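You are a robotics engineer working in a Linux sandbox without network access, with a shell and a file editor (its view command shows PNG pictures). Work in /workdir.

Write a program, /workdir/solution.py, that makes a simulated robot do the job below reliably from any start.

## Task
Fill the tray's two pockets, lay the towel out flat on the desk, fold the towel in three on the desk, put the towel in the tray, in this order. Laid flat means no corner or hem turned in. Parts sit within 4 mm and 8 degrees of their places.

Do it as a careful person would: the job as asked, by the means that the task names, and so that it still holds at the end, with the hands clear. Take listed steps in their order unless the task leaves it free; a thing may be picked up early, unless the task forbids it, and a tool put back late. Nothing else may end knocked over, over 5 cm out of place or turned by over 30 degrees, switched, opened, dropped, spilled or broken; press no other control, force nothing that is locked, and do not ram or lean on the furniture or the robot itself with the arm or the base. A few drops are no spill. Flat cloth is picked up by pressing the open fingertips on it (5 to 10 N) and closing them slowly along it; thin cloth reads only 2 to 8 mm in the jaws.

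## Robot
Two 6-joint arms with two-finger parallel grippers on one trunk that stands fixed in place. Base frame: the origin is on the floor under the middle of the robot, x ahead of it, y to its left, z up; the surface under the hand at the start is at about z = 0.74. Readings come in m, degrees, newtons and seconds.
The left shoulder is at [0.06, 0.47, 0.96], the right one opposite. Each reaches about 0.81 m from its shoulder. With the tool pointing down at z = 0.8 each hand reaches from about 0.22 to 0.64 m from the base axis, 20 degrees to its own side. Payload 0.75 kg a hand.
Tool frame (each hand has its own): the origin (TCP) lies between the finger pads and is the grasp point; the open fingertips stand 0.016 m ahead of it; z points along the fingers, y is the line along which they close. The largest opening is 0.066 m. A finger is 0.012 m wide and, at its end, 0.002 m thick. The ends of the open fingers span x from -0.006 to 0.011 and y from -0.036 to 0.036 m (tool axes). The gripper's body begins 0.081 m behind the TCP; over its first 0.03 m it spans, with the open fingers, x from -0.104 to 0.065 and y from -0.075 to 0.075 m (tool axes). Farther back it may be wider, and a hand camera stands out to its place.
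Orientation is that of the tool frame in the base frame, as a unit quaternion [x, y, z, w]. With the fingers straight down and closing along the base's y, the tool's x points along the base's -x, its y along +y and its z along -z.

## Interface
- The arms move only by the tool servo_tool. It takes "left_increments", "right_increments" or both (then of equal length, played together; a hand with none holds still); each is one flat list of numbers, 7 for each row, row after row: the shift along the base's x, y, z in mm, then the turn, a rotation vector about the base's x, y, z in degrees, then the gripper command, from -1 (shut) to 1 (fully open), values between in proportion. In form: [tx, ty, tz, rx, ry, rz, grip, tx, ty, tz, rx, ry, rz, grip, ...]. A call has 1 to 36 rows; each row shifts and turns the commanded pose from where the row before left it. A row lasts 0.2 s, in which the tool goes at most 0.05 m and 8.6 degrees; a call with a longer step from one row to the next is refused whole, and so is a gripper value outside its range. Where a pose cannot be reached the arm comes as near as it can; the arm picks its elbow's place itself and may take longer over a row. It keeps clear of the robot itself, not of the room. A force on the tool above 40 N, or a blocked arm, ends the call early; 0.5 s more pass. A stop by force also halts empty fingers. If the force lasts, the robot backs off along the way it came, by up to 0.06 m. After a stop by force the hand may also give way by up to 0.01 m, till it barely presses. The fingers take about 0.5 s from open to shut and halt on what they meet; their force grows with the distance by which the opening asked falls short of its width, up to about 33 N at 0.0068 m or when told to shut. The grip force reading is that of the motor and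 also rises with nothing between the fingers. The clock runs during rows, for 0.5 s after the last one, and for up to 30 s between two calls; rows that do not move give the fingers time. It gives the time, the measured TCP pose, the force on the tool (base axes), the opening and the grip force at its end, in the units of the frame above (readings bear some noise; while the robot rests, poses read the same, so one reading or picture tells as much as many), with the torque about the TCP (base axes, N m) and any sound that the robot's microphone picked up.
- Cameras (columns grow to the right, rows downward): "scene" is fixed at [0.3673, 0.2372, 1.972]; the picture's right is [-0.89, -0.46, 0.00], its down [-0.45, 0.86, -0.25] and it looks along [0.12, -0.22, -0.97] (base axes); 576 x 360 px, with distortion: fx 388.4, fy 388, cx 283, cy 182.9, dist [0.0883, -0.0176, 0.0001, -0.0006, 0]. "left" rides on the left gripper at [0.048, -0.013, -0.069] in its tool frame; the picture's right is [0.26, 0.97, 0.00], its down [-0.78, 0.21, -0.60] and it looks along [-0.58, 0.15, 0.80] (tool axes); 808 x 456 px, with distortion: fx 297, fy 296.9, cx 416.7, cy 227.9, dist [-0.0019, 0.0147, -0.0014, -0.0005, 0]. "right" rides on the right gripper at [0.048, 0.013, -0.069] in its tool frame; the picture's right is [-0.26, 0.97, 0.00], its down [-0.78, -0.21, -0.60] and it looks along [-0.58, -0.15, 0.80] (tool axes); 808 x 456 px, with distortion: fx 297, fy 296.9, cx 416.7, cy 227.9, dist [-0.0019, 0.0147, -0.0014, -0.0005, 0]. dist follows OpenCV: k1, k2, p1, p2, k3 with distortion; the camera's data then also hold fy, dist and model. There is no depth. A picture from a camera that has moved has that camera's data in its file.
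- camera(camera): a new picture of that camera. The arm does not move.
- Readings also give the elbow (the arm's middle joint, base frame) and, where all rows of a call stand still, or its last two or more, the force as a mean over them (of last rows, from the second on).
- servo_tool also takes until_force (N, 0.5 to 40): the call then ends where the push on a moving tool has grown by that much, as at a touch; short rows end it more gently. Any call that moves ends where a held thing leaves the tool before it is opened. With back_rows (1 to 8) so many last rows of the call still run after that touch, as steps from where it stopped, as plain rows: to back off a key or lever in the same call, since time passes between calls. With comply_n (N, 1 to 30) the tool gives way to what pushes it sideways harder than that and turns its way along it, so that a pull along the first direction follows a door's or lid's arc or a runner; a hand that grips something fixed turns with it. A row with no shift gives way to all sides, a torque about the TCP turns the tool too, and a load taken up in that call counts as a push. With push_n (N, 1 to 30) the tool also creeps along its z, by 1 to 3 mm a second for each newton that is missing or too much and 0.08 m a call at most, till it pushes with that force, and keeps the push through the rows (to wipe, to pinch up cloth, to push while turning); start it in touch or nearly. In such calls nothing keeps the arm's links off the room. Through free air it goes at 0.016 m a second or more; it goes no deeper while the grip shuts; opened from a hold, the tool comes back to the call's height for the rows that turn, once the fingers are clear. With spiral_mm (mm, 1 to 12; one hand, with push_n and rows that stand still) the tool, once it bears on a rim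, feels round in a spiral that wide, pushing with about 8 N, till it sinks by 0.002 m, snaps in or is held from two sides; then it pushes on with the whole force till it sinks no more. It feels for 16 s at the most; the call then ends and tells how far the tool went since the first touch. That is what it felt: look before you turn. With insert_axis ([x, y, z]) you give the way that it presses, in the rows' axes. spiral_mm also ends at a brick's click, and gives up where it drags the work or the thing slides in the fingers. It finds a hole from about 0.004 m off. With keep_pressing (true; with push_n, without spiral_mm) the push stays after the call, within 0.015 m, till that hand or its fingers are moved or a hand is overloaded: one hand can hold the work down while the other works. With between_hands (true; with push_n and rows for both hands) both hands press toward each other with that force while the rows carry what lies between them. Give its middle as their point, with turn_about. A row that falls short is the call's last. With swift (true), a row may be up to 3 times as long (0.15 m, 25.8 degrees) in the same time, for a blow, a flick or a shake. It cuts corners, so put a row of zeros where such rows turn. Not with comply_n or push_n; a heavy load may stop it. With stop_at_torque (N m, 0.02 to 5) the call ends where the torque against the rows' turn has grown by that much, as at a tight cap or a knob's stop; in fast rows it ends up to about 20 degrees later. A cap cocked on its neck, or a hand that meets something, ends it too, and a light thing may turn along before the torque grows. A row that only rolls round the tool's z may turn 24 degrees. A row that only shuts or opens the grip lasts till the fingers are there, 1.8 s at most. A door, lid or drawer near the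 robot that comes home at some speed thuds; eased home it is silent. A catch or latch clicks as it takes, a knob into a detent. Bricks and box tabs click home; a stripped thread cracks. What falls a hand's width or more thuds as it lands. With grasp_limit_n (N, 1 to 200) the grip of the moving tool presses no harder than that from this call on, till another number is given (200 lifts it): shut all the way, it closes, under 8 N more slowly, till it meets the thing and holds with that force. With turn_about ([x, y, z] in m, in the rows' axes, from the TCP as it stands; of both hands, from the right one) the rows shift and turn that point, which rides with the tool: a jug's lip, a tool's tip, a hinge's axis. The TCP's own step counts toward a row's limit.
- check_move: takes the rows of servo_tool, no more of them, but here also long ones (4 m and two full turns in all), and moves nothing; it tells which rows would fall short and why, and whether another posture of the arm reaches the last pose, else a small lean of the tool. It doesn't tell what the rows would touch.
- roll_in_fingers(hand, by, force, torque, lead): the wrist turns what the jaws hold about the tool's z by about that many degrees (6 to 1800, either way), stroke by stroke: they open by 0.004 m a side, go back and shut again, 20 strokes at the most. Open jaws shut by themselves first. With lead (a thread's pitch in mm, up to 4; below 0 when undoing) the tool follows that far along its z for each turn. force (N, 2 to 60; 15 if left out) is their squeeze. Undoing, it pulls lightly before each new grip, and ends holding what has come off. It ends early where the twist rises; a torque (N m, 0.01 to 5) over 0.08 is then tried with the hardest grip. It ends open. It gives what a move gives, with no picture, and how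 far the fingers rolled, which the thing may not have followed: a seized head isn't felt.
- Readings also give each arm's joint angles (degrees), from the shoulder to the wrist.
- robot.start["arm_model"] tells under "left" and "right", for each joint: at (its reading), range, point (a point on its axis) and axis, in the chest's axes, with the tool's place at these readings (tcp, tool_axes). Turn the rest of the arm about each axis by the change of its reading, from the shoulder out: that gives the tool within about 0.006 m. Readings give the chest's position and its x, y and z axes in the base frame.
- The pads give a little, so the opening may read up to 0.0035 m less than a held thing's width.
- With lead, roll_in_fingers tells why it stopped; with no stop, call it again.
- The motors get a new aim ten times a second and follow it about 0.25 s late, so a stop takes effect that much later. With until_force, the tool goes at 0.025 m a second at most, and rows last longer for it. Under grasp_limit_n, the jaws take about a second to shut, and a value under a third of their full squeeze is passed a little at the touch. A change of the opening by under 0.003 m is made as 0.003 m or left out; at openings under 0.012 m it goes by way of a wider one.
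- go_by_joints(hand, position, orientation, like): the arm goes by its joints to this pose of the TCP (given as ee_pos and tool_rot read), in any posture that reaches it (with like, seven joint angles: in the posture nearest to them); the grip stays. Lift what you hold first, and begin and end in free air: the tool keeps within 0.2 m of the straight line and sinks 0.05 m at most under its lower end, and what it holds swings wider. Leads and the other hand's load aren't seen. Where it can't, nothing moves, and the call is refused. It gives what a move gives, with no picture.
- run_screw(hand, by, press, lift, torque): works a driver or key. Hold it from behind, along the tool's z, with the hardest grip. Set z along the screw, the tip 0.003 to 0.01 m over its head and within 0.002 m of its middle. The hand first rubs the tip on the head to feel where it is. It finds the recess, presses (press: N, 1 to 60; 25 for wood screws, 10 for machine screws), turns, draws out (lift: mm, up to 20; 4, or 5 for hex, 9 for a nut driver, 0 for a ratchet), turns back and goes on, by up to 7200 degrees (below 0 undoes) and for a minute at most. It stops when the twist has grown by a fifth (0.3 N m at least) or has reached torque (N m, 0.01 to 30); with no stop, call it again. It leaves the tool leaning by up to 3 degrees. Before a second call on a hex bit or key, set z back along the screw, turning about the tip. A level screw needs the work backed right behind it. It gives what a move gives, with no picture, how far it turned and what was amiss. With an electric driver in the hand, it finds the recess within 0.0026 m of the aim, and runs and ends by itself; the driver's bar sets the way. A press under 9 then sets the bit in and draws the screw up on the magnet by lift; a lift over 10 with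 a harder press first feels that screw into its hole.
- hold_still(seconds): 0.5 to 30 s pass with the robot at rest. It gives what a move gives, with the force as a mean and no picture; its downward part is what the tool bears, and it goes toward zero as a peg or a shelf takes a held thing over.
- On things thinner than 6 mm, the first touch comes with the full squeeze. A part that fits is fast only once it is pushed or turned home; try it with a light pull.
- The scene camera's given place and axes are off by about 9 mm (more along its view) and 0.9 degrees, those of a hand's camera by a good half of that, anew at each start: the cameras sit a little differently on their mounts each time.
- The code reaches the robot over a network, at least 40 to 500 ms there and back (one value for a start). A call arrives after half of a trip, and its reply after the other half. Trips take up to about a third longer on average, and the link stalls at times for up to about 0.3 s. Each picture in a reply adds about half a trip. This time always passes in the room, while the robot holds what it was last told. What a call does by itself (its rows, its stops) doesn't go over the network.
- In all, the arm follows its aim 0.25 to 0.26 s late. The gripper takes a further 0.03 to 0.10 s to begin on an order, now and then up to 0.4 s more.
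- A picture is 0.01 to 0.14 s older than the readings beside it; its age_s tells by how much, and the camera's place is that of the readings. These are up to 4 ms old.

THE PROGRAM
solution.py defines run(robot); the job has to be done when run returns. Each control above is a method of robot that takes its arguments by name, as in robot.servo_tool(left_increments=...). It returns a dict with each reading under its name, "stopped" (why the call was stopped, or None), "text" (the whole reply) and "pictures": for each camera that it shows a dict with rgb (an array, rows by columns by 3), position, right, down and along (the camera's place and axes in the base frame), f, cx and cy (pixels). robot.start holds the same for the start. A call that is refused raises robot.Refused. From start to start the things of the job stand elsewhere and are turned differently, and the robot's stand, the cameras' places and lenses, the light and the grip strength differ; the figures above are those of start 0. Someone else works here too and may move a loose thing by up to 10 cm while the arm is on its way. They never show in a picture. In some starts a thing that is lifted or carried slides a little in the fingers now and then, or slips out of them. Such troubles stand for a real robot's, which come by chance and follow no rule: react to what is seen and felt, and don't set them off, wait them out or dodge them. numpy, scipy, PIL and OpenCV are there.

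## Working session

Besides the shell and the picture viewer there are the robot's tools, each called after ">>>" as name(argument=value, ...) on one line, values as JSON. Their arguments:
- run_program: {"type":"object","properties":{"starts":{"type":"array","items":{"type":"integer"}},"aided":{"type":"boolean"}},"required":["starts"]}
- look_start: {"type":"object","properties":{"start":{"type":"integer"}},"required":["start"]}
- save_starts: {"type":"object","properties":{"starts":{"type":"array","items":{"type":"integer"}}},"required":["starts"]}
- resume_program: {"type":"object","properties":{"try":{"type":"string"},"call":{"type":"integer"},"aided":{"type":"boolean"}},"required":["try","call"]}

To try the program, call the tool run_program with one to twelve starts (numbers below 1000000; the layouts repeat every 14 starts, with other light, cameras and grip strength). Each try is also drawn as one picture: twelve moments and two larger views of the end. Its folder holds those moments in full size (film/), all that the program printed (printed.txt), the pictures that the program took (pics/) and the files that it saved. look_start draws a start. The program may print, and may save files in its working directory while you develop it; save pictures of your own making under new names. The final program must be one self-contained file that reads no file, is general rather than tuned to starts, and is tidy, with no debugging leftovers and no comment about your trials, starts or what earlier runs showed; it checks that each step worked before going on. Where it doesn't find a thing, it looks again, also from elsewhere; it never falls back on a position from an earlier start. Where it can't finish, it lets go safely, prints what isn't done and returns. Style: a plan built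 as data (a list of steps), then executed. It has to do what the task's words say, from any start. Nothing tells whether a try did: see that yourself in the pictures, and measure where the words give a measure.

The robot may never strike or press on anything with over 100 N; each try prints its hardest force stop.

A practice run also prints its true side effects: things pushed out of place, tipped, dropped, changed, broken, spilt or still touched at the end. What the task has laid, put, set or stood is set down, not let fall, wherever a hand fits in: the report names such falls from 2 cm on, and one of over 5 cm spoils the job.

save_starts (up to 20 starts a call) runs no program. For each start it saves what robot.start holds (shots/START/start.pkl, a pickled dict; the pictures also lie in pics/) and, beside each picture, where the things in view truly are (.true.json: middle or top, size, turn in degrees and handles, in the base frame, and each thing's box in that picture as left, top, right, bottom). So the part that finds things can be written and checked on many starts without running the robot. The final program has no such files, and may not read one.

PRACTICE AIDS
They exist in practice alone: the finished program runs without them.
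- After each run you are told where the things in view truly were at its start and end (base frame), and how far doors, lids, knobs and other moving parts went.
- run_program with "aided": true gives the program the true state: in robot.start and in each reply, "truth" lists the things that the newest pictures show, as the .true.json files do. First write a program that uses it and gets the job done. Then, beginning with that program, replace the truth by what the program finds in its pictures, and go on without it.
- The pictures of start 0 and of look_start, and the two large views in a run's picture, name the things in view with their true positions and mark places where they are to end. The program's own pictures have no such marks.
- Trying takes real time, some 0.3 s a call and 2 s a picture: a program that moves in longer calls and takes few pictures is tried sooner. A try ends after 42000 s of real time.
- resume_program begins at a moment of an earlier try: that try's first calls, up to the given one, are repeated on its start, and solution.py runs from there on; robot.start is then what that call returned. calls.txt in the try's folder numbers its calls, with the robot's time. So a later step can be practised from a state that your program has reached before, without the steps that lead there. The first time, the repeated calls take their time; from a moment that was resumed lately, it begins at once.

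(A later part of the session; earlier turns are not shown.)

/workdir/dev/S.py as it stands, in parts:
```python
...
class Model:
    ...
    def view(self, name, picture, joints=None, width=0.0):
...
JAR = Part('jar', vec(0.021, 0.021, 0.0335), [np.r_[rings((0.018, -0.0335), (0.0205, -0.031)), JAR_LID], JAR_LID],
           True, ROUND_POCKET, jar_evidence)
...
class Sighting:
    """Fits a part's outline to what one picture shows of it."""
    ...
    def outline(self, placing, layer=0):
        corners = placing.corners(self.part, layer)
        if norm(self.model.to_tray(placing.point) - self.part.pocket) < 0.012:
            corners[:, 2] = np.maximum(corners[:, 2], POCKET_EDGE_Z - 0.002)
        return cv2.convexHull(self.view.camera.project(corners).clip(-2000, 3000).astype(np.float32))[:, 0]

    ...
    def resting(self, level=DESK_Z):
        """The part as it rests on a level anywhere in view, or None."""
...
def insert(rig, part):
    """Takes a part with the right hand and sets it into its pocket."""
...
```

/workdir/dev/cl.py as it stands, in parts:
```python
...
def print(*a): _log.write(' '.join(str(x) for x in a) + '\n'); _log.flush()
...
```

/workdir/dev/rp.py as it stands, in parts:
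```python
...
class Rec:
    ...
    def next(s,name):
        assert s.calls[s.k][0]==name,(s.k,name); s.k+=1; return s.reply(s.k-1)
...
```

```bash
cd /workdir && for s in 166 171 185; do echo == $s; grep -n "SLIP\|Could\|> rake\|Not done\|Trace\|Error\|STOPPED\|Done" runs/031_start$s/log.txt | cut -c1-220; done
```

```text
== 166
2:   0.0 #0  SLIPS [np.int64(21), np.int64(90)]
15:  50.4 #29     FORCED SLIP left ['bring', 'bring', 'hand_over', 'set_down'] [0.3   0.034 0.794]
16:  55.9 #30 Could not bring the jar to the right hand: the held thing left the tool (forced).
23:  68.0 #36 Could not bring the jar to the right hand: the jar is not the way up that it seemed.
31:  89.2 #44 Could not bring the jar to the right hand: the jar is not the way up that it seemed.
62: 186.7 #94 Could not bring the jar to the right hand: the jar does not stay in one place.
72: 205.3 #106 Could not bring the jar to the right hand: the jar does not stay in one place.
79: 214.4 #112 Could not bring the jar to the right hand: the jar is not the way up that it seemed.
81: 218.9 #114 Not done: bring the jar to the right hand; set the jar into its pocket; bring the soap to the right hand; set the soap into its pocket
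== 171
2:   0.0 #0  SLIPS [np.int64(34), np.int64(64)]
21:  71.3 #43   FORCED SLIP right ['bring', 'insert'] [ 0.334 -0.218  0.832]
22:  72.8 #44 Could not bring the jar to the right hand: the held thing left the tool (forced).
28:  83.0 #49 Could not bring the jar to the right hand: the jar is not the way up that it seemed.
50: 162.5 #94 Could not set the jar into its pocket: the tray is not where it was.
58: 177.0 #102  FORCED SLIP right ['insert'] [ 0.304 -0.081  0.803]
59: 178.6 #103 Could not set the jar into its pocket: the held thing left the tool (forced).
77: 227.9 #136 Could not set the jar into its pocket: the jar does not sit in its pocket.
84: 239.8 #142 Could not set the jar into its pocket: the jar is not the way up that it seemed.
92: 263.8 #151    STOPPED stopped in row 6 (right hand): the force on the tool passed its limit at 51 N (the readings are from after the stop); the commanded pose is now the measured one
93: 263.8 #151 Could not bring the jar to the right hand: stopped in row 6 (right hand): the force on the tool passed its limit at 51 N (the readings are from after the stop); the commanded pose is now the measured one.
106: 295.6 #166 Could not bring the jar to the right hand: the jar is not the way up that it seemed.
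112: 303.5 #170 Could not set the jar into its pocket: the jar is not the way up that it seemed.
147: 389.5 #226 Done.
== 185
2:   0.0 #0  SLIPS [np.int64(30), np.int64(57)]
20:  60.0 #37   FORCED SLIP right ['bring', 'insert'] [ 0.333 -0.177  0.795]
21:  63.2 #38 Could not bring the jar to the right hand: the held thing left the tool (forced).
27:  73.0 #43 Could not bring the jar to the right hand: the jar is not the way up that it seemed.
46: 116.5 #69   FORCED SLIP right ['insert', 'set_down'] [ 0.302 -0.054  0.893]
47: 121.1 #70 Could not set the jar into its pocket: the held thing left the tool (forced).
78: 222.7 #133 Could not set the jar into its pocket: the tray is not where it was.
94: 275.3 #167 Could not set the jar into its pocket: the tray is not where it was.
108: 330.6 #203 Could not set the jar into its pocket: the edges of desk and tray do not fit the hands' pictures.
122: 389.6 #241 Could not set the jar into its pocket: the edges of desk and tray do not fit the hands' pictures.
136: 447.6 #279 Could not set the jar into its pocket: the edges of desk and tray do not fit the hands' pictures.
138: 451.4 #281 Not done: bring the jar to the right hand; set the jar into its pocket; bring the soap to the right hand; set the soap into its pocket
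```

```bash
cd /workdir && cut -c1-230 runs/031_start166/log.txt | sed -n 3,82p
```

```text
  26.7 #17 < survey = None tray [ 0.445 -0.339 -0.014] desk [[ 0.201 -0.488]
 [ 0.796  0.502]] TRUE ([0.445, -0.335, 0.757], -90.0) 
  26.7 #17 > bring  jar
  26.7 #17  > find  jar
  31.7 #21   < sight  jar left = P([394.8 408.1 773.5] tilt 0.0 yaw 0.0 sup 0.63) TRUE [390. 450. 773.] tilt 0 yaw 153.0 [0.5s]
  31.7 #21  > bring  soap
  31.7 #21   > hand_over  left soap
  37.4 #22    > pick  left soap
  40.8 #24     < sight  soap left = P([308.8 407.3 765. ] tilt 0.0 yaw 48.2 sup 0.99) TRUE [309. 410. 765.] tilt 0 yaw 48.0 [0.3s]
  46.8 #27     settle 2 [-0.   0.1 -0. ] [ 0.1 -0.3  0.2]
  50.4 #29    < pick = P([ 3.6  0.  17. ] tilt 0.0 yaw 180.0 sup 0.00)  
  50.4 #29    > set_down  left soap P([ 3.6  0.  17. ] tilt 0.0 yaw 180.0 sup 0.00) [0.3 0. ] -117.051 0.000
  50.4 #29     FORCED SLIP left ['bring', 'bring', 'hand_over', 'set_down'] [0.3   0.034 0.794]
  55.9 #30 Could not bring the jar to the right hand: the held thing left the tool (forced).
  55.9 #30 > free_hands 
  59.7 #32 > bring  jar
  59.7 #32  > hand_over  left jar
  59.7 #32   > pick  left jar
  64.3 #34    < sight  jar left = P([322.6 450.2 773.5] tilt 0.0 yaw 0.0 sup 0.71) TRUE [390. 450. 773.] tilt 0 yaw 153.0 [0.9s]
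  68.0 #36    < sight  jar left = P([292.2 454.3 761. ] tilt 90.0 yaw 100.1 sup 0.80) TRUE [390. 450. 773.] tilt 0 yaw 153.0 [0.9s]
  68.0 #36 Could not bring the jar to the right hand: the jar is not the way up that it seemed.
  68.0 #36 > free_hands 
  73.0 #38 > bring  jar
  73.0 #38  > hand_over  left jar
  73.0 #38   > pick  left jar
  76.9 #40    < sight  jar left = P([391.  460.6 761. ] tilt 90.0 yaw 145.9 sup 0.81) TRUE [390. 450. 773.] tilt 0 yaw 153.0 [0.9s]
  82.0 #42    < sight  jar left = P([358.6 460.5 761. ] tilt 90.0 yaw -108.1 sup 0.79) TRUE [390. 450. 773.] tilt 0 yaw 153.0 [1.1s]
  89.2 #44    < sight  jar left = P([381.1 438.6 773.5] tilt 0.0 yaw 0.0 sup 0.74) TRUE [391. 450. 774.] tilt 1 yaw 153.0 [0.7s]
  89.2 #44 Could not bring the jar to the right hand: the jar is not the way up that it seemed.
  89.2 #44 > free_hands 
  94.2 #46 > bring  jar
  94.2 #46  > bring  soap
  94.2 #46   > hand_over  left soap
  94.2 #46    > pick  left soap
 100.0 #48     < sight  soap left = P([302.7  72.2 765. ] tilt 0.0 yaw 89.4 sup 0.99) TRUE [302.  78. 765.] tilt 0 yaw -91.0 [0.3s]
 103.5 #49     settle 0 [ 0.6  0.6 -0.2] [-0.5 -0.  -0.1]
 107.3 #51    < pick = P([ 2.9  0.  16.8] tilt 0.1 yaw 0.0 sup 0.00)  
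 107.3 #51    > set_down  left soap P([ 2.9  0.  16.8] tilt 0.1 yaw 0.0 sup 0.00) [ 0.36 -0.01] -123.111 0.000
 115.4 #55  > insert  soap
 120.3 #56   > pick  right soap
 124.1 #58    < sight  soap right = P([361.5 -11.8 765. ] tilt 0.0 yaw 57.0 sup 0.99) TRUE [360.  -6. 765.] tilt 0 yaw -123.0 [0.3s]
 128.6 #60    settle 1 [-0.   0.3 -1.5] [ 0.2  0.  -0.2]
 132.3 #62   < pick = P([ 3.7  0.  15.5] tilt 0.2 yaw -180.0 sup 0.00)  
 135.4 #64   < regard_grip  soap P([ 3.7  0.  15.5] tilt 0.2 yaw -180.0 sup 0.00) = (P([ 3.5 -0.1 16.8] tilt 0.5 yaw -179.9 sup 0.00), right) room P([ 343.4 -179.1  784.5] tilt 2.1 yaw 89.6 sup 0.00) est off [ 59.4 198.3] TRUE [ 3
 140.7 #67   < regard_grip  soap P([ 3.5 -0.1 16.8] tilt 0.5 yaw -179.9 sup 0.00) = (P([ 3.5 -0.1 16.8] tilt 0.4 yaw -179.8 sup 0.00), right) room P([ 342.  -372.9  825.3] tilt 0.8 yaw 90.3 sup 0.00) est off [58.   4.5] TRUE [ 341
 140.7 #67   < refit_tray  right (soap, P([ 342.  -372.9  825.3] tilt 0.8 yaw 90.3 sup 0.00)) = True tray [ 0.445 -0.34  -0.081] desk [[ 0.201 -0.489]
 [ 0.796  0.501]] TRUE ([0.445, -0.335, 0.757], -90.0) [0.1s]
 144.7 #70   < regard_grip  soap P([ 3.5 -0.1 16.8] tilt 0.4 yaw -179.8 sup 0.00) = (P([ 3.5 -0.  16.6] tilt 0.4 yaw -179.9 sup 0.00), right) room P([ 283.5 -378.   796.6] tilt 0.1 yaw 90.3 sup 0.00) est off [-0.8 -0. ] TRUE [ 283
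 150.9 #74   settle 4 [0.1 0.1 0.6] [0.4 0.1 0.1]
 157.7 #79   < sight  soap right = P([ 283.3 -378.5  770. ] tilt 0.5 yaw 89.9 sup 0.99) TRUE [ 283. -373.  770.] tilt 0 yaw -90.0 pocket off [-1.  0.] [0.3s]
 157.7 #79  > find  jar
 163.0 #83   < sight  jar left = P([352.3 457.1 773.5] tilt 0.0 yaw 0.0 sup 0.64) TRUE [390. 450. 774.] tilt 0 yaw 153.0 [0.8s]
 163.0 #83  > hand_over  left jar
 169.6 #84   > pick  left jar
 173.7 #86    < sight  jar left = P([321.1 460.6 773.5] tilt 0.0 yaw 0.0 sup 0.77) TRUE [390. 450. 774.] tilt 0 yaw 153.0 [0.7s]
 177.0 #88    < sight  jar left = P([287.9 462.3 773.5] tilt 0.0 yaw 0.0 sup 0.74) TRUE [390. 450. 774.] tilt 0 yaw 153.0 [0.8s]
 180.3 #90    < sight  jar left = P([388.  447.7 773.5] tilt 0.0 yaw 0.0 sup 0.75) TRUE [390. 450. 774.] tilt 0 yaw 153.0 [0.8s]
 184.0 #92    < sight  jar left = P([365.7 455.8 773.5] tilt 0.0 yaw 0.0 sup 0.71) TRUE [390. 450. 774.] tilt 0 yaw 153.0 [0.7s]
 186.7 #94    < sight  jar left = P([346.9 460.5 773.5] tilt 0.0 yaw 0.0 sup 0.76) TRUE [390. 450. 774.] tilt 0 yaw 153.0 [0.7s]
 186.7 #94 Could not bring the jar to the right hand: the jar does not stay in one place.
 186.7 #94 > free_hands 
 191.1 #96 > bring  jar
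 191.1 #96  > hand_over  left jar
 191.1 #96   > pick  left jar
 192.9 #98    < sight  jar left = P([321.8 469.4 773.5] tilt 0.0 yaw 0.0 sup 0.77) TRUE [390. 450. 774.] tilt 0 yaw 153.0 [0.7s]
 195.6 #100    < sight  jar left = P([288.5 465.6 773.5] tilt 0.0 yaw 0.0 sup 0.75) TRUE [390. 450. 774.] tilt 0 yaw 153.0 [0.8s]
 198.9 #102    < sight  jar left = P([388.5 447.1 773.5] tilt 0.0 yaw 0.0 sup 0.76) TRUE [390. 450. 774.] tilt 0 yaw 153.0 [0.8s]
 202.6 #104    < sight  jar left = P([370.8 456.8 773.5] tilt 0.0 yaw 0.0 sup 0.70) TRUE [390. 450. 774.] tilt 0 yaw 153.0 [0.6s]
 205.3 #106    < sight  jar left = P([337.4 457.7 773.5] tilt 0.0 yaw 0.0 sup 0.75) TRUE [390. 450. 774.] tilt 0 yaw 153.0 [0.9s]
 205.3 #106 Could not bring the jar to the right hand: the jar does not stay in one place.
 205.3 #106 > free_hands 
 209.9 #108 > bring  jar
 209.9 #108  > hand_over  left jar
 209.9 #108   > pick  left jar
 211.7 #110    < sight  jar left = P([318.3 470.1 773.5] tilt 0.0 yaw 0.0 sup 0.79) TRUE [390. 450. 774.] tilt 0 yaw 153.0 [0.7s]
 214.4 #112    < sight  jar left = P([294.1 474.7 761. ] tilt 90.0 yaw 8.2 sup 0.83) TRUE [390. 450. 774.] tilt 0 yaw 153.0 [0.7s]
 214.4 #112 Could not bring the jar to the right hand: the jar is not the way up that it seemed.
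 214.4 #112 > free_hands 
 218.9 #114 Not done: bring the jar to the right hand; set the jar into its pocket; bring the soap to the right hand; set the soap into its pocket
```

```bash
cd /workdir && cut -c1-230 runs/031_start185/log.txt | sed -n 3,110p
```

```text
  21.4 #17 < survey = None tray [ 0.436 -0.337  0.058] desk [[ 0.192 -0.486]
 [ 0.787  0.503]] TRUE ([0.445, -0.335, 0.757], -90.0) 
  21.4 #17 > bring  jar
  21.4 #17  > find  jar
  25.2 #21   < sight  jar left = P([391.9 400.4 773.5] tilt 0.0 yaw 0.0 sup 0.92) TRUE [403. 402. 773.] tilt 0 yaw -59.0 [0.3s]
  25.2 #21  > bring  soap
  25.2 #21   > hand_over  left soap
  29.1 #22    > pick  left soap
  31.1 #24     < sight  soap left = P([289.3 389.5 765. ] tilt 0.0 yaw -1.0 sup 0.99) TRUE [300. 389. 765.] tilt 0 yaw -1.0 [0.3s]
  33.3 #25     settle 0 [ 0.3  0.9 -1. ] [-0.1  0.2 -0.1]
  36.5 #27    < pick = P([ 3.8  0.  16. ] tilt 0.2 yaw 180.0 sup 0.00)  
  36.5 #27    > set_down  left soap P([ 3.8  0.  16. ] tilt 0.2 yaw 180.0 sup 0.00) [0.3 0. ] -117.051 0.000
  46.1 #31  > insert  soap
  50.5 #32   > pick  right soap
  54.2 #34    < sight  soap right = P([301.7  -4.1 765. ] tilt 0.0 yaw 62.9 sup 0.99) TRUE [308.  -2. 765.] tilt 0 yaw -117.0 [0.3s]
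  56.8 #35    settle 0 [0.6 0.4 1.1] [ 0.1 -0.  -0.1]
  60.0 #37   < pick = P([ 4.1  0.  18.1] tilt 0.1 yaw 180.0 sup 0.00)  
  60.0 #37   FORCED SLIP right ['bring', 'insert'] [ 0.333 -0.177  0.795]
  63.2 #38 Could not bring the jar to the right hand: the held thing left the tool (forced).
  63.2 #38 > free_hands 
  66.2 #40 > bring  jar
  66.2 #40  > hand_over  left jar
  69.8 #41   > pick  left jar
  73.0 #43    < sight  jar left = P([391.8 402.2 773.5] tilt 0.0 yaw 0.0 sup 0.95) TRUE [403. 402. 773.] tilt 0 yaw -59.0 [0.4s]
  73.0 #43 Could not bring the jar to the right hand: the jar is not the way up that it seemed.
  73.0 #43 > free_hands 
  76.6 #45 > bring  jar
  76.6 #45  > hand_over  left jar
  76.6 #45   > pick  left jar
  80.1 #47    < sight  jar left = P([391.2 403.2 773.5] tilt 0.0 yaw 0.0 sup 0.93) TRUE [403. 402. 773.] tilt 0 yaw -59.0 [0.3s]
  84.4 #50    settle 2 [-0.5 -0.8 -0.4] [ 0.  -0.   0.1]
  87.3 #52   < pick = P([ 3.1  0.  17.1] tilt 0.1 yaw 168.6 sup 0.00)  
  87.3 #52   > set_down  left jar P([ 3.1  0.  17.1] tilt 0.1 yaw 168.6 sup 0.00) [0.3 0. ] -62.949 0.000
  96.1 #56 > insert  jar
  99.6 #57  > pick  right jar
 103.2 #59   < sight  jar right = P([303.8  -4.5 773.5] tilt 0.0 yaw 0.0 sup 0.97) TRUE [311.  -2. 774.] tilt 0 yaw -110.0 [0.3s]
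 107.6 #62   settle 2 [ 0.   0.8 -0.5] [ 0.1  0.1 -0.2]
 110.2 #64  < pick = P([ 4.2  0.  17. ] tilt 0.2 yaw -117.5 sup 0.00)  
 112.8 #66  < regard_grip  jar P([ 4.2  0.  17. ] tilt 0.2 yaw -117.5 sup 0.00) = (P([ 4.1  0.1 16.7] tilt 0.8 yaw -117.5 sup 0.00), right) room P([ 322.5 -172.3  800.8] tilt 0.5 yaw -7.3 sup 0.00) est off [ 47.2 116.6] TRUE [ 330
 116.5 #69  < regard_grip  jar P([ 4.1  0.1 16.7] tilt 0.8 yaw -117.5 sup 0.00) = (P([ 5.9 -0.  16.1] tilt 5.6 yaw -117.5 sup 0.00), right) room P([ 324.8 -323.2  831.7] tilt 6.6 yaw -8.0 sup 0.00) est off [ 49.3 -34.3] TRUE [ 335
 116.5 #69  < refit_tray  right (jar, P([ 324.8 -323.2  831.7] tilt 6.6 yaw -8.0 sup 0.00)) = False tray [ 0.436 -0.337  0.058] desk [[ 0.192 -0.486]
 [ 0.787  0.503]] TRUE ([0.462, -0.426, 0.757], -77.0) [0.1s]
 116.5 #69  > set_down  right jar P([ 5.9 -0.  16.1] tilt 5.6 yaw -117.5 sup 0.00) [ 0.3  -0.06] 70 0
 116.5 #69   FORCED SLIP right ['insert', 'set_down'] [ 0.302 -0.054  0.893]
 121.1 #70 Could not set the jar into its pocket: the held thing left the tool (forced).
 121.1 #70 > free_hands 
 123.7 #72 > bring  jar
 123.7 #72  > find  jar
 127.7 #76   < sight  jar left = None TRUE [327. -16. 761.] tilt 90 yaw -14.0 [0.5s]
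 127.7 #76   < sight  jar right = P([316.  -15.7 761. ] tilt 90.0 yaw -102.9 sup 0.93) TRUE [327. -16. 761.] tilt 90 yaw -14.0 [0.5s]
 127.7 #76  > stand_up  jar
 133.6 #77   > pick  right jar
 136.5 #79    < sight  jar right = P([320.6 -18.  761. ] tilt 90.0 yaw -103.8 sup 0.87) TRUE [327. -16. 761.] tilt 90 yaw -14.0 [0.4s]
 138.9 #80    settle 0 [-0.4 -0.1 -1.1] [ 0.2  0.3 -0.1]
 141.7 #82   < pick = P([ 3.3  0.  -1.1] tilt 90.0 yaw 87.6 sup 0.00)  
 141.7 #82   > set_down  right jar P([ 3.3  0.  -1.1] tilt 90.0 yaw 87.6 sup 0.00) [ 0.4  -0.09] 148.180 0
 148.9 #86  > stand_up  jar
 148.9 #86   > pick  right jar 42.000
 155.4 #88    < sight  jar right = P([407.1 -88.6 761. ] tilt 90.0 yaw -30.4 sup 0.78) TRUE [408. -82. 761.] tilt 90 yaw 58.0 [0.8s]
 162.4 #93    settle 4 [ 0.3 -1.1 -0.1] [ 0.3  0.2 -0.2]
 165.7 #95   < pick = P([ 4.2  0.  -0.5] tilt 47.7 yaw 0.4 sup 0.00)  
 169.1 #96   > set_down  right jar P([ 4.2  0.  -0.5] tilt 47.7 yaw 0.4 sup 0.00) [ 0.4  -0.09] -30.431 -48.000
 174.7 #100 > insert  jar
 174.7 #100  > pick  right jar
 178.7 #102   < sight  jar right = P([398.3 -91.8 773.5] tilt 0.0 yaw 0.0 sup 0.98) TRUE [406. -89. 774.] tilt 0 yaw -24.0 [0.3s]
 183.1 #105   settle 2 [-1.1  0.1 -0.9] [-0.2 -0.2 -0.1]
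 186.2 #107  < pick = P([ 2.7  0.  16.6] tilt 0.2 yaw -132.0 sup 0.00)  
 188.2 #109  < regard_grip  jar P([ 2.7  0.  16.6] tilt 0.2 yaw -132.0 sup 0.00) = (P([ 3.1 -0.1 15.6] tilt 0.4 yaw -132.0 sup 0.00), right) room P([ 322.8 -177.3  795.7] tilt 0.6 yaw 7.1 sup 0.00) est off [ 47.5 111.5] TRUE [ 331
 191.9 #112  < regard_grip  jar P([ 3.1 -0.1 15.6] tilt 0.4 yaw -132.0 sup 0.00) = (P([ 3.7 -0.3 15. ] tilt 0.5 yaw -132.0 sup 0.00), right) room P([ 323.7 -318.5  831. ] tilt 0.8 yaw 6.8 sup 0.00) est off [ 48.2 -29.6] TRUE [ 333
 191.9 #112  < refit_tray  right (jar, P([ 323.7 -318.5  831. ] tilt 0.8 yaw 6.8 sup 0.00)) = False tray [ 0.436 -0.337  0.058] desk [[ 0.192 -0.486]
 [ 0.787  0.503]] TRUE ([0.462, -0.426, 0.757], -77.0) [0.1s]
 191.9 #112  > set_down  right jar P([ 3.7 -0.3 15. ] tilt 0.5 yaw -132.0 sup 0.00) [ 0.3  -0.06] 70 0
 201.2 #116  > survey 
 222.7 #133  < survey = None tray [ 0.451 -0.427 13.618] desk [[ 0.19  -0.485]
 [ 0.786  0.505]] TRUE ([0.462, -0.426, 0.757], -77.0) 
 222.7 #133 Could not set the jar into its pocket: the tray is not where it was.
 222.7 #133 > free_hands 
 225.6 #135 > bring  jar
 225.6 #135 > insert  jar
 228.3 #136  > pick  right jar
 231.3 #138   < sight  jar right = P([299.9 -58.1 773.5] tilt 0.0 yaw 0.0 sup 0.98) TRUE [309. -57. 774.] tilt 0 yaw -3.0 [0.3s]
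 233.6 #139   settle 0 [-0.8 -0.3 -1. ] [ 0.2 -0.3  0.1]
 236.3 #141  < pick = P([ 2.8  0.  16.5] tilt 0.3 yaw -120.0 sup 0.00)  
 239.3 #143  < regard_grip  jar P([ 2.8  0.  16.5] tilt 0.3 yaw -120.0 sup 0.00) = (P([-5.1  0.6 32.3] tilt 0.8 yaw -120.0 sup 0.00), right) room P([ 305.8 -285.5  781.3] tilt 2.3 yaw 8.5 sup 0.00) est off [ 52.6 123.3] TRUE [ 315
 243.2 #146  < regard_grip  jar P([-5.1  0.6 32.3] tilt 0.8 yaw -120.0 sup 0.00) = (P([-5.4  1.1 31.6] tilt 2.7 yaw -120.0 sup 0.00), right) room P([ 337.8 -438.6  827.7] tilt 2.4 yaw 8.3 sup 0.00) est off [ 47.7 -32.9] TRUE [ 349
 243.2 #146  < refit_tray  right (jar, P([ 337.8 -438.6  827.7] tilt 2.4 yaw 8.3 sup 0.00)) = False tray [ 0.451 -0.427 13.618] desk [[ 0.19  -0.485]
 [ 0.786  0.505]] TRUE ([0.468, -0.45, 0.757], -73.0) [0.1s]
 243.2 #146  > set_down  right jar P([-5.4  1.1 31.6] tilt 2.7 yaw -120.0 sup 0.00) [ 0.3  -0.06] 70 0
 253.6 #150  > survey 
 275.3 #167  < survey = None tray [ 0.457 -0.45  16.829] desk [[ 0.19  -0.485]
 [ 0.786  0.505]] TRUE ([0.468, -0.45, 0.757], -73.0) 
 275.3 #167 Could not set the jar into its pocket: the tray is not where it was.
 275.3 #167 > free_hands 
 278.3 #169 > bring  jar
 278.3 #169 > insert  jar
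 280.9 #170  > pick  right jar
 284.1 #172   < sight  jar right = P([298.2 -57.7 773.5] tilt 0.0 yaw 0.0 sup 0.98) TRUE [307. -57. 774.] tilt 0 yaw 28.0 [0.3s]
 288.7 #175   settle 2 [-0.1  0.5 -0.4] [-0.   0.   0.1]
 291.3 #177  < pick = P([ 3.9  0.  17.1] tilt 0.1 yaw -120.0 sup 0.00)  
 294.7 #179  < regard_grip  jar P([ 3.9  0.  17.1] tilt 0.1 yaw -120.0 sup 0.00) = (P([ 4.5  0.  16. ] tilt 0.5 yaw -120.0 sup 0.00), right) room P([ 302.1 -325.1  798.8] tilt 1.7 yaw 11.8 sup 0.00) est off [ 48.5 116.7] TRUE [ 31
 298.4 #182  < regard_grip  jar P([ 4.5  0.  16. ] tilt 0.5 yaw -120.0 sup 0.00) = (P([ 4.8 -0.  15.7] tilt 0.6 yaw -120.0 sup 0.00), right) room P([ 342.1 -466.9  826.1] tilt 0.8 yaw 11.4 sup 0.00) est off [ 45.8 -30.7] TRUE [ 35
 298.4 #182  < refit_tray  right (jar, P([ 342.1 -466.9  826.1] tilt 0.8 yaw 11.4 sup 0.00)) = False tray [ 0.457 -0.45  16.829] desk [[ 0.19  -0.485]
 [ 0.786  0.505]] TRUE ([0.474, -0.472, 0.757], -70.0) [0.1s]
 298.4 #182  > set_down  right jar P([ 4.8 -0.  15.7] tilt 0.6 yaw -120.0 sup 0.00) [ 0.3  -0.06] 70 0
 309.1 #186  > survey 
 330.6 #203 Could not set the jar into its pocket: the edges of desk and tray do not fit the hands' pictures.
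 330.6 #203 > free_hands 
 334.4 #205 > bring  jar
```

```bash
cd /workdir && cat dev/t96.py; python3 dev/t96.py 031_start166:19 031_start166:34 031_start166:86 2>&1 | tail -5
```

```text
import sys; sys.path.insert(0,'dev')
from t90 import *
a=[];b=[]
for item in sys.argv[1:]:
    run,c=item.split(':'); R=Rec(run); c=next(v['call'] for v in R.views if v['name']=='right' and v['call']>=int(c)-1)
    m,v=R.view(c); s=Sighting(JAR,v,m); q=s.in_tray()
    im=np.clip(v.rgb[...,::-1],0,255).astype(np.uint8).copy()
    ev=np.dstack([np.clip(128+127*s.layers[0],0,255)]*2+[np.clip(128+127*s.layers[1],0,255)]).astype(np.uint8)
    if q is not None:
        print(item,q.point,q.tilt,q.support)
        for i in (im,ev): cv2.polylines(i,[np.round(s.outline(q)).astype(np.int32)],True,(0,255,0),1)
    a.append(im[:,130:690]); b.append(ev[:,130:690])
cv2.imwrite('dev/v.png',np.vstack([np.hstack(a),np.hstack(b)]))
Traceback (most recent call last):
  File "/workdir/dev/t96.py", line 5, in <module>
    run,c=item.split(':'); R=Rec(run); c=next(v['call'] for v in R.views if v['name']=='right' and v['call']>=int(c)-1)
                                         ~~~~^^^^^^^^^^^^^^^^^^^^^^^^^^^^^^^^^^^^^^^^^^^^^^^^^^^^^^^^^^^^^^^^^^^^^^^^^^
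StopIteration
```

```bash
cd /workdir && cut -c1-200 runs/031_start171/log.txt | sed -n 18,125p
```

```text
  63.6 #38    settle 2 [-0.3 -0.6 -0.9] [ 0.  -0.2 -0.1]
  67.0 #40   < pick = P([ 2.8  0.  16.1] tilt 0.1 yaw 180.0 sup 0.00)  
  69.7 #42   < regard_grip  soap P([ 2.8  0.  16.1] tilt 0.1 yaw 180.0 sup 0.00) = (P([ 4.5 -0.3 15.3] tilt 0.3 yaw -179.9 sup 0.00), right) room P([ 333.9 -182.1  788.9] tilt 1.4 yaw 90.0 sup 0.00) e
  71.3 #43   FORCED SLIP right ['bring', 'insert'] [ 0.334 -0.218  0.832]
  72.8 #44 Could not bring the jar to the right hand: the held thing left the tool (forced).
  72.8 #44 > free_hands 
  75.8 #46 > bring  jar
  75.8 #46  > hand_over  left jar
  79.5 #47   > pick  left jar
  83.0 #49    < sight  jar left = P([394.1 397.1 773.5] tilt 0.0 yaw 0.0 sup 0.97) TRUE [403. 402. 773.] tilt 0 yaw -59.0 [0.6s]
  83.0 #49 Could not bring the jar to the right hand: the jar is not the way up that it seemed.
  83.0 #49 > free_hands 
  87.2 #51 > bring  jar
  87.2 #51  > hand_over  left jar
  87.2 #51   > pick  left jar
  90.9 #53    < sight  jar left = P([393.7 398.5 773.5] tilt 0.0 yaw 0.0 sup 0.96) TRUE [403. 402. 773.] tilt 0 yaw -59.0 [0.3s]
  95.8 #56    settle 2 [ 0.8 -1.1 -0.3] [ 0.1 -0.1 -0. ]
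  99.0 #58   < pick = P([ 4.5  0.  17.2] tilt 0.1 yaw 168.0 sup 0.00)  
  99.0 #58   > set_down  left jar P([ 4.5  0.  17.2] tilt 0.1 yaw 168.0 sup 0.00) [0.3 0. ] -62.949 0.000
 109.4 #62 > insert  jar
 112.9 #63  > pick  right jar
 116.6 #65   < sight  jar right = P([301.    0.  773.5] tilt 0.0 yaw 0.0 sup 0.97) TRUE [306.   4. 774.] tilt 0 yaw -110.0 [0.4s]
 119.2 #66   settle 0 [-0.3 -0.4 -0.3] [ 0.3 -0.1 -0.2]
 122.2 #68  < pick = P([ 3.   0.  17.2] tilt 0.2 yaw -116.8 sup 0.00)  
 124.9 #70  < regard_grip  jar P([ 3.   0.  17.2] tilt 0.2 yaw -116.8 sup 0.00) = (P([ 3.6  0.2 15.6] tilt 1.0 yaw -116.8 sup 0.00), right) room P([ 319.8 -173.6  798. ] tilt 1.1 yaw -8.1 sup 0.00) es
 128.9 #73  < regard_grip  jar P([ 3.6  0.2 15.6] tilt 1.0 yaw -116.8 sup 0.00) = (P([ 4.3  0.2 15.1] tilt 0.7 yaw -116.8 sup 0.00), right) room P([ 326.1 -324.8  832.5] tilt 1.5 yaw -8.7 sup 0.00) es
 128.9 #73  < refit_tray  right (jar, P([ 326.1 -324.8  832.5] tilt 1.5 yaw -8.7 sup 0.00)) = False tray [ 0.437 -0.339 -0.04 ] desk [[ 0.193 -0.489]
 [ 0.788  0.499]] TRUE ([0.447, -0.363, 0.757], -86.0) [0.1s]
 128.9 #73  > set_down  right jar P([ 4.3  0.2 15.1] tilt 0.7 yaw -116.8 sup 0.00) [ 0.3  -0.06] 70 0
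 139.0 #77  > survey 
 162.5 #94  < survey = None tray [ 0.439 -0.367  4.327] desk [[ 0.193 -0.489]
 [ 0.788  0.5  ]] TRUE ([0.447, -0.363, 0.757], -86.0) 
 162.5 #94 Could not set the jar into its pocket: the tray is not where it was.
 162.5 #94 > free_hands 
 165.9 #96 > bring  jar
 165.9 #96 > insert  jar
 168.6 #97  > pick  right jar
 171.6 #99   < sight  jar right = P([299.6 -60.2 773.5] tilt 0.0 yaw 0.0 sup 0.97) TRUE [306. -56. 774.] tilt 0 yaw -103.0 [0.3s]
 174.1 #100   settle 0 [-0.8  0.4 -0.5] [-0.2 -0.   0. ]
 177.0 #102  < pick = P([ 3.4  0.  17. ] tilt 0.0 yaw -120.5 sup 0.00)  
 177.0 #102  FORCED SLIP right ['insert'] [ 0.304 -0.081  0.803]
 178.6 #103 Could not set the jar into its pocket: the held thing left the tool (forced).
 178.6 #103 > free_hands 
 181.8 #105 > bring  jar
 181.8 #105  > find  jar
 185.7 #109   < sight  jar left = P([ 300.9 -108.4  773.5] tilt 0.0 yaw 0.0 sup 0.84) TRUE [313. -87. 774.] tilt 0 yaw -29.0 [0.3s]
 185.7 #109 > insert  jar
 191.0 #110  > pick  right jar
 193.7 #112   < sight  jar right = P([315.4 -15.2 773.5] tilt 0.0 yaw 0.0 sup 0.95) TRUE [322. -13. 774.] tilt 0 yaw -15.0 [0.3s]
 197.7 #114   < sight  jar right = P([316.4 -16.8 773.5] tilt 0.0 yaw 0.0 sup 0.98) TRUE [322. -13. 774.] tilt 0 yaw -15.0 [0.3s]
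 202.4 #117   settle 2 [ 0.2  0.1 -0.8] [-0.   0.  -0.2]
 205.3 #119  < pick = P([ 3.6  0.  16.7] tilt 0.2 yaw -119.5 sup 0.00)  
 210.0 #121  < regard_grip  jar P([ 3.6  0.  16.7] tilt 0.2 yaw -119.5 sup 0.00) = (P([ 5.9  0.4 13.6] tilt 4.2 yaw -119.4 sup 0.00), right) room P([ 318.9 -210.   824.6] tilt 0.5 yaw -1.1 sup 0.00) e
 213.7 #124  < regard_grip  jar P([ 5.9  0.4 13.6] tilt 4.2 yaw -119.4 sup 0.00) = (P([13.2  0.3 27.8] tilt 12.6 yaw -119.0 sup 0.00), right) room P([ 310.8 -383.2  789.6] tilt 12.7 yaw -2.6 sup 0.00)
 213.7 #124  < refit_tray  right (jar, P([ 310.8 -383.2  789.6] tilt 12.7 yaw -2.6 sup 0.00)) = True tray [ 0.44  -0.375  5.081] desk [[ 0.193 -0.489]
 [ 0.788  0.5  ]] TRUE ([0.448, -0.371, 0.757], -85.0) [0.1s]
 217.0 #127  < regard_grip  jar P([13.2  0.3 27.8] tilt 12.6 yaw -119.0 sup 0.00) = (P([13.2  0.3 27.8] tilt 12.6 yaw -119.0 sup 0.00), right) room P([ 277.1 -340.4  807.6] tilt 0.3 yaw -0.6 sup 0.00)
 221.9 #131  settle 4 [ 0.6  0.3 -0. ] [0.5 0.  0. ]
 227.9 #136  < sight  jar right = P([ 285.2 -350.   800. ] tilt 42.0 yaw 86.6 sup 0.54) TRUE [ 277. -349.  784.] tilt 63 yaw -24.0 pocket off [ -7.4 -11.2] [1.5s]
 227.9 #136 Could not set the jar into its pocket: the jar does not sit in its pocket.
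 227.9 #136 > free_hands 
 232.1 #138 > bring  jar
 232.1 #138 > insert  jar
 232.1 #138  > pick  right jar
 234.6 #140   < sight  jar right = P([ 285.  -349.3  797.8] tilt 38.2 yaw 88.3 sup 0.51) TRUE [ 277. -349.  784.] tilt 63 yaw -24.0 pocket off [ -7.4 -11.2] [1.4s]
 239.8 #142   < sight  jar right = P([ 269.6 -353.2  787.1] tilt 65.0 yaw -127.1 sup 0.93) TRUE [ 277. -349.  784.] tilt 63 yaw -24.0 pocket off [ -7.4 -11.2] [2.1s]
 239.8 #142 Could not set the jar into its pocket: the jar is not the way up that it seemed.
 239.8 #142 > free_hands 
 244.9 #144 > bring  jar
 244.9 #144  > stand_up  jar
 244.9 #144   > pick  right jar
 246.8 #146    < sight  jar right = P([ 276.4 -342.4  761.9] tilt 73.7 yaw -159.9 sup 0.71) TRUE [ 277. -349.  784.] tilt 63 yaw -24.0 pocket off [ -7.4 -11.2] [2.6s]
 251.2 #148    < sight  jar right = P([ 272.2 -347.3  774.5] tilt 68.8 yaw 116.8 sup 0.77) TRUE [ 277. -349.  784.] tilt 63 yaw -24.0 pocket off [ -7.4 -11.2] [5.8s]
 258.8 #150    < sight  jar right = P([ 276.3 -342.9  762.9] tilt 73.4 yaw -173.1 sup 0.67) TRUE [ 277. -349.  784.] tilt 63 yaw -24.0 pocket off [ -7.4 -11.2] [2.4s]
 263.8 #151    STOPPED stopped in row 6 (right hand): the force on the tool passed its limit at 51 N (the readings are from after the stop); the commanded pose is now the measured one
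 263.8 #151 Could not bring the jar to the right hand: stopped in row 6 (right hand): the force on the tool passed its limit at 51 N (the readings are from after the stop); the commanded pose is now t
 263.8 #151 > free_hands 
 266.9 #153 > bring  jar
 266.9 #153  > stand_up  jar
 266.9 #153   > pick  right jar
 268.4 #155    < sight  jar right = P([ 269.7 -351.2  783.8] tilt 66.0 yaw 85.0 sup 0.87) TRUE [ 277. -349.  784.] tilt 63 yaw -24.0 pocket off [ -7.4 -11.2] [5.3s]
 275.5 #157    < sight  jar right = P([ 268.9 -352.1  784.8] tilt 64.9 yaw 94.0 sup 0.87) TRUE [ 277. -349.  784.] tilt 63 yaw -24.0 pocket off [ -7.4 -11.2] [2.5s]
 280.5 #158    settle 0 [ 0.3 -0.4  0.7] [-0.   0.1  0.2]
 283.5 #160   < pick = P([3.3 0.  7.5] tilt 64.7 yaw 148.0 sup 0.00)  
 283.5 #160   > set_down  right jar P([3.3 0.  7.5] tilt 64.7 yaw 148.0 sup 0.00) [ 0.4  -0.09] -31.820 0
 293.3 #164  > stand_up  jar
 293.3 #164   > pick  right jar 42.000
 295.6 #166    < sight  jar right = P([381.6 -65.5 773.5] tilt 0.0 yaw 0.0 sup 0.60) TRUE [401. -80. 761.] tilt 90 yaw -124.0 [0.8s]
 295.6 #166 Could not bring the jar to the right hand: the jar is not the way up that it seemed.
 295.6 #166 > free_hands 
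 299.6 #168 > bring  jar
 299.6 #168 > insert  jar
 299.6 #168  > pick  right jar
 303.5 #170   < sight  jar right = P([394.1 -84.5 761. ] tilt 90.0 yaw -33.5 sup 0.96) TRUE [401. -80. 761.] tilt 90 yaw -124.0 [0.3s]
 303.5 #170 Could not set the jar into its pocket: the jar is not the way up that it seemed.
 303.5 #170 > free_hands 
 306.9 #172 > bring  jar
 306.9 #172  > stand_up  jar
 306.9 #172   > pick  right jar 42.000
 310.8 #174    < sight  jar right = P([398.8 -86.5 761. ] tilt 90.0 yaw 146.4 sup 0.95) TRUE [401. -80. 761.] tilt 90 yaw -124.0 [0.5s]
 313.6 #175    settle 0 [-0.  -0.8  0.2] [ 0.1  0.2 -0.3]
 316.5 #177   < pick = P([4.1 0.  0.1] tilt 47.7 yaw 0.3 sup 0.00)  
 320.0 #178   > set_down  right jar P([4.1 0.  0.1] tilt 47.7 yaw 0.3 sup 0.00) [ 0.4  -0.09] -33.556 -48.000
 325.7 #182 > insert  jar
 325.7 #182  > pick  right jar
 329.9 #184   < sight  jar right = P([402.5 -91.7 773.5] tilt 0.0 yaw 0.0 sup 0.98) TRUE [409. -87. 774.] tilt 0 yaw -109.0 [0.3s]
 332.4 #185   settle 0 [0.2 0.2 0.4] [ 0.1 -0.  -0.2]
 335.6 #187  < pick = P([ 3.8  0.  17.9] tilt 0.2 yaw -132.1 sup 0.00)  
```

```bash
cd /workdir && cat dev/t90.py; cat > dev/t99.py <<'E'
import sys; sys.path.insert(0,'dev')
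from t90 import *
a=[];b=[]
for item in sys.argv[1:]:
    run,c,h=item.split(':'); R=Rec(run); c=next(v['call'] for v in R.views if v['name']==h and v['call']>=int(c))
    m,v=R.view(c); s=Sighting(JAR,v,m); q=s.resting()
    im=np.clip(v.rgb[...,::-1],0,255).astype(np.uint8).copy()
    ev=np.dstack([np.clip(128+127*s.layers[0],0,255)]*2+[np.clip(128+127*s.layers[1],0,255)]).astype(np.uint8)
    if q is not None:
        print(item,c,q.point,q.tilt,q.support)
        for i in (im,ev): cv2.polylines(i,[np.round(s.outline(q)).astype(np.int32)],True,(0,255,0),1)
    a.append(im); b.append(ev)
o=np.vstack([np.hstack(a),np.hstack(b)])
cv2.imwrite('dev/v.png',cv2.resize(o,None,fx=min(1,1900/o.shape[1]),fy=min(1,1900/o.shape[1]),interpolation=cv2.INTER_AREA))
E
python3 dev/t99.py 031_start166:19:left 031_start166:34:left 031_start166:90:left
```

```text
import sys; sys.path.insert(0,'dev')
from rp import *
def true_placing(t):
    c=np.array(t['centre'])
    if t['tilt']<45: return Placing(c,np.eye(3))
    return Placing(c,turn(0,0,t['yaw']+90)@turn(0,90,0))
def crop(v,p,w=150):
    px=v.camera.project(p); x,y=np.round(px).astype(int)
    im=np.pad(v.rgb.astype(np.uint8),((400,400),(400,400),(0,0)))
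    return im[y+400-w:y+400+w,x+400-w:x+400+w].copy(),np.array([x-w,y-w])
if __name__=='__main__':
    rows=[]
    for run,calls in (('027_start140',(21,25,28,39,42)),('028_start144',(21,25,28,30,32))):
        R=Rec(run); a=[];b=[]
        for c in calls:
            c=next(v['call'] for v in R.views if v['name']=='right' and v['call']>=c-2)
            m,v=R.view(c); t=R.truth(c,'jar'); P=true_placing(t)
            s=Sighting(JAR,v,m)
            im,o=crop(v,P.point); a.append(im[...,::-1])
            ev=np.dstack([np.clip(128+127*s.layers[0],0,255)]*2+[np.clip(128+127*s.layers[1],0,255)]).astype(np.uint8)
            ev=np.pad(ev,((400,400),(400,400),(0,0)))[o[1]+400:o[1]+700,o[0]+400:o[0]+700].copy()
            cv2.polylines(ev,[np.round(s.outline(P)-o).astype(np.int32)],True,(0,255,0),1); b.append(ev)
        rows+= [np.hstack(a),np.hstack(b)]
    cv2.imwrite('dev/v.png',np.vstack(rows))
031_start166:19:left 19 [0.395 0.408 0.773] 0.0 0.6343856655290102
031_start166:34:left 34 [0.323 0.45  0.773] 0.0 0.7121267015164846
031_start166:90:left 90 [0.388 0.448 0.773] 0.0 0.7493485668470635
```

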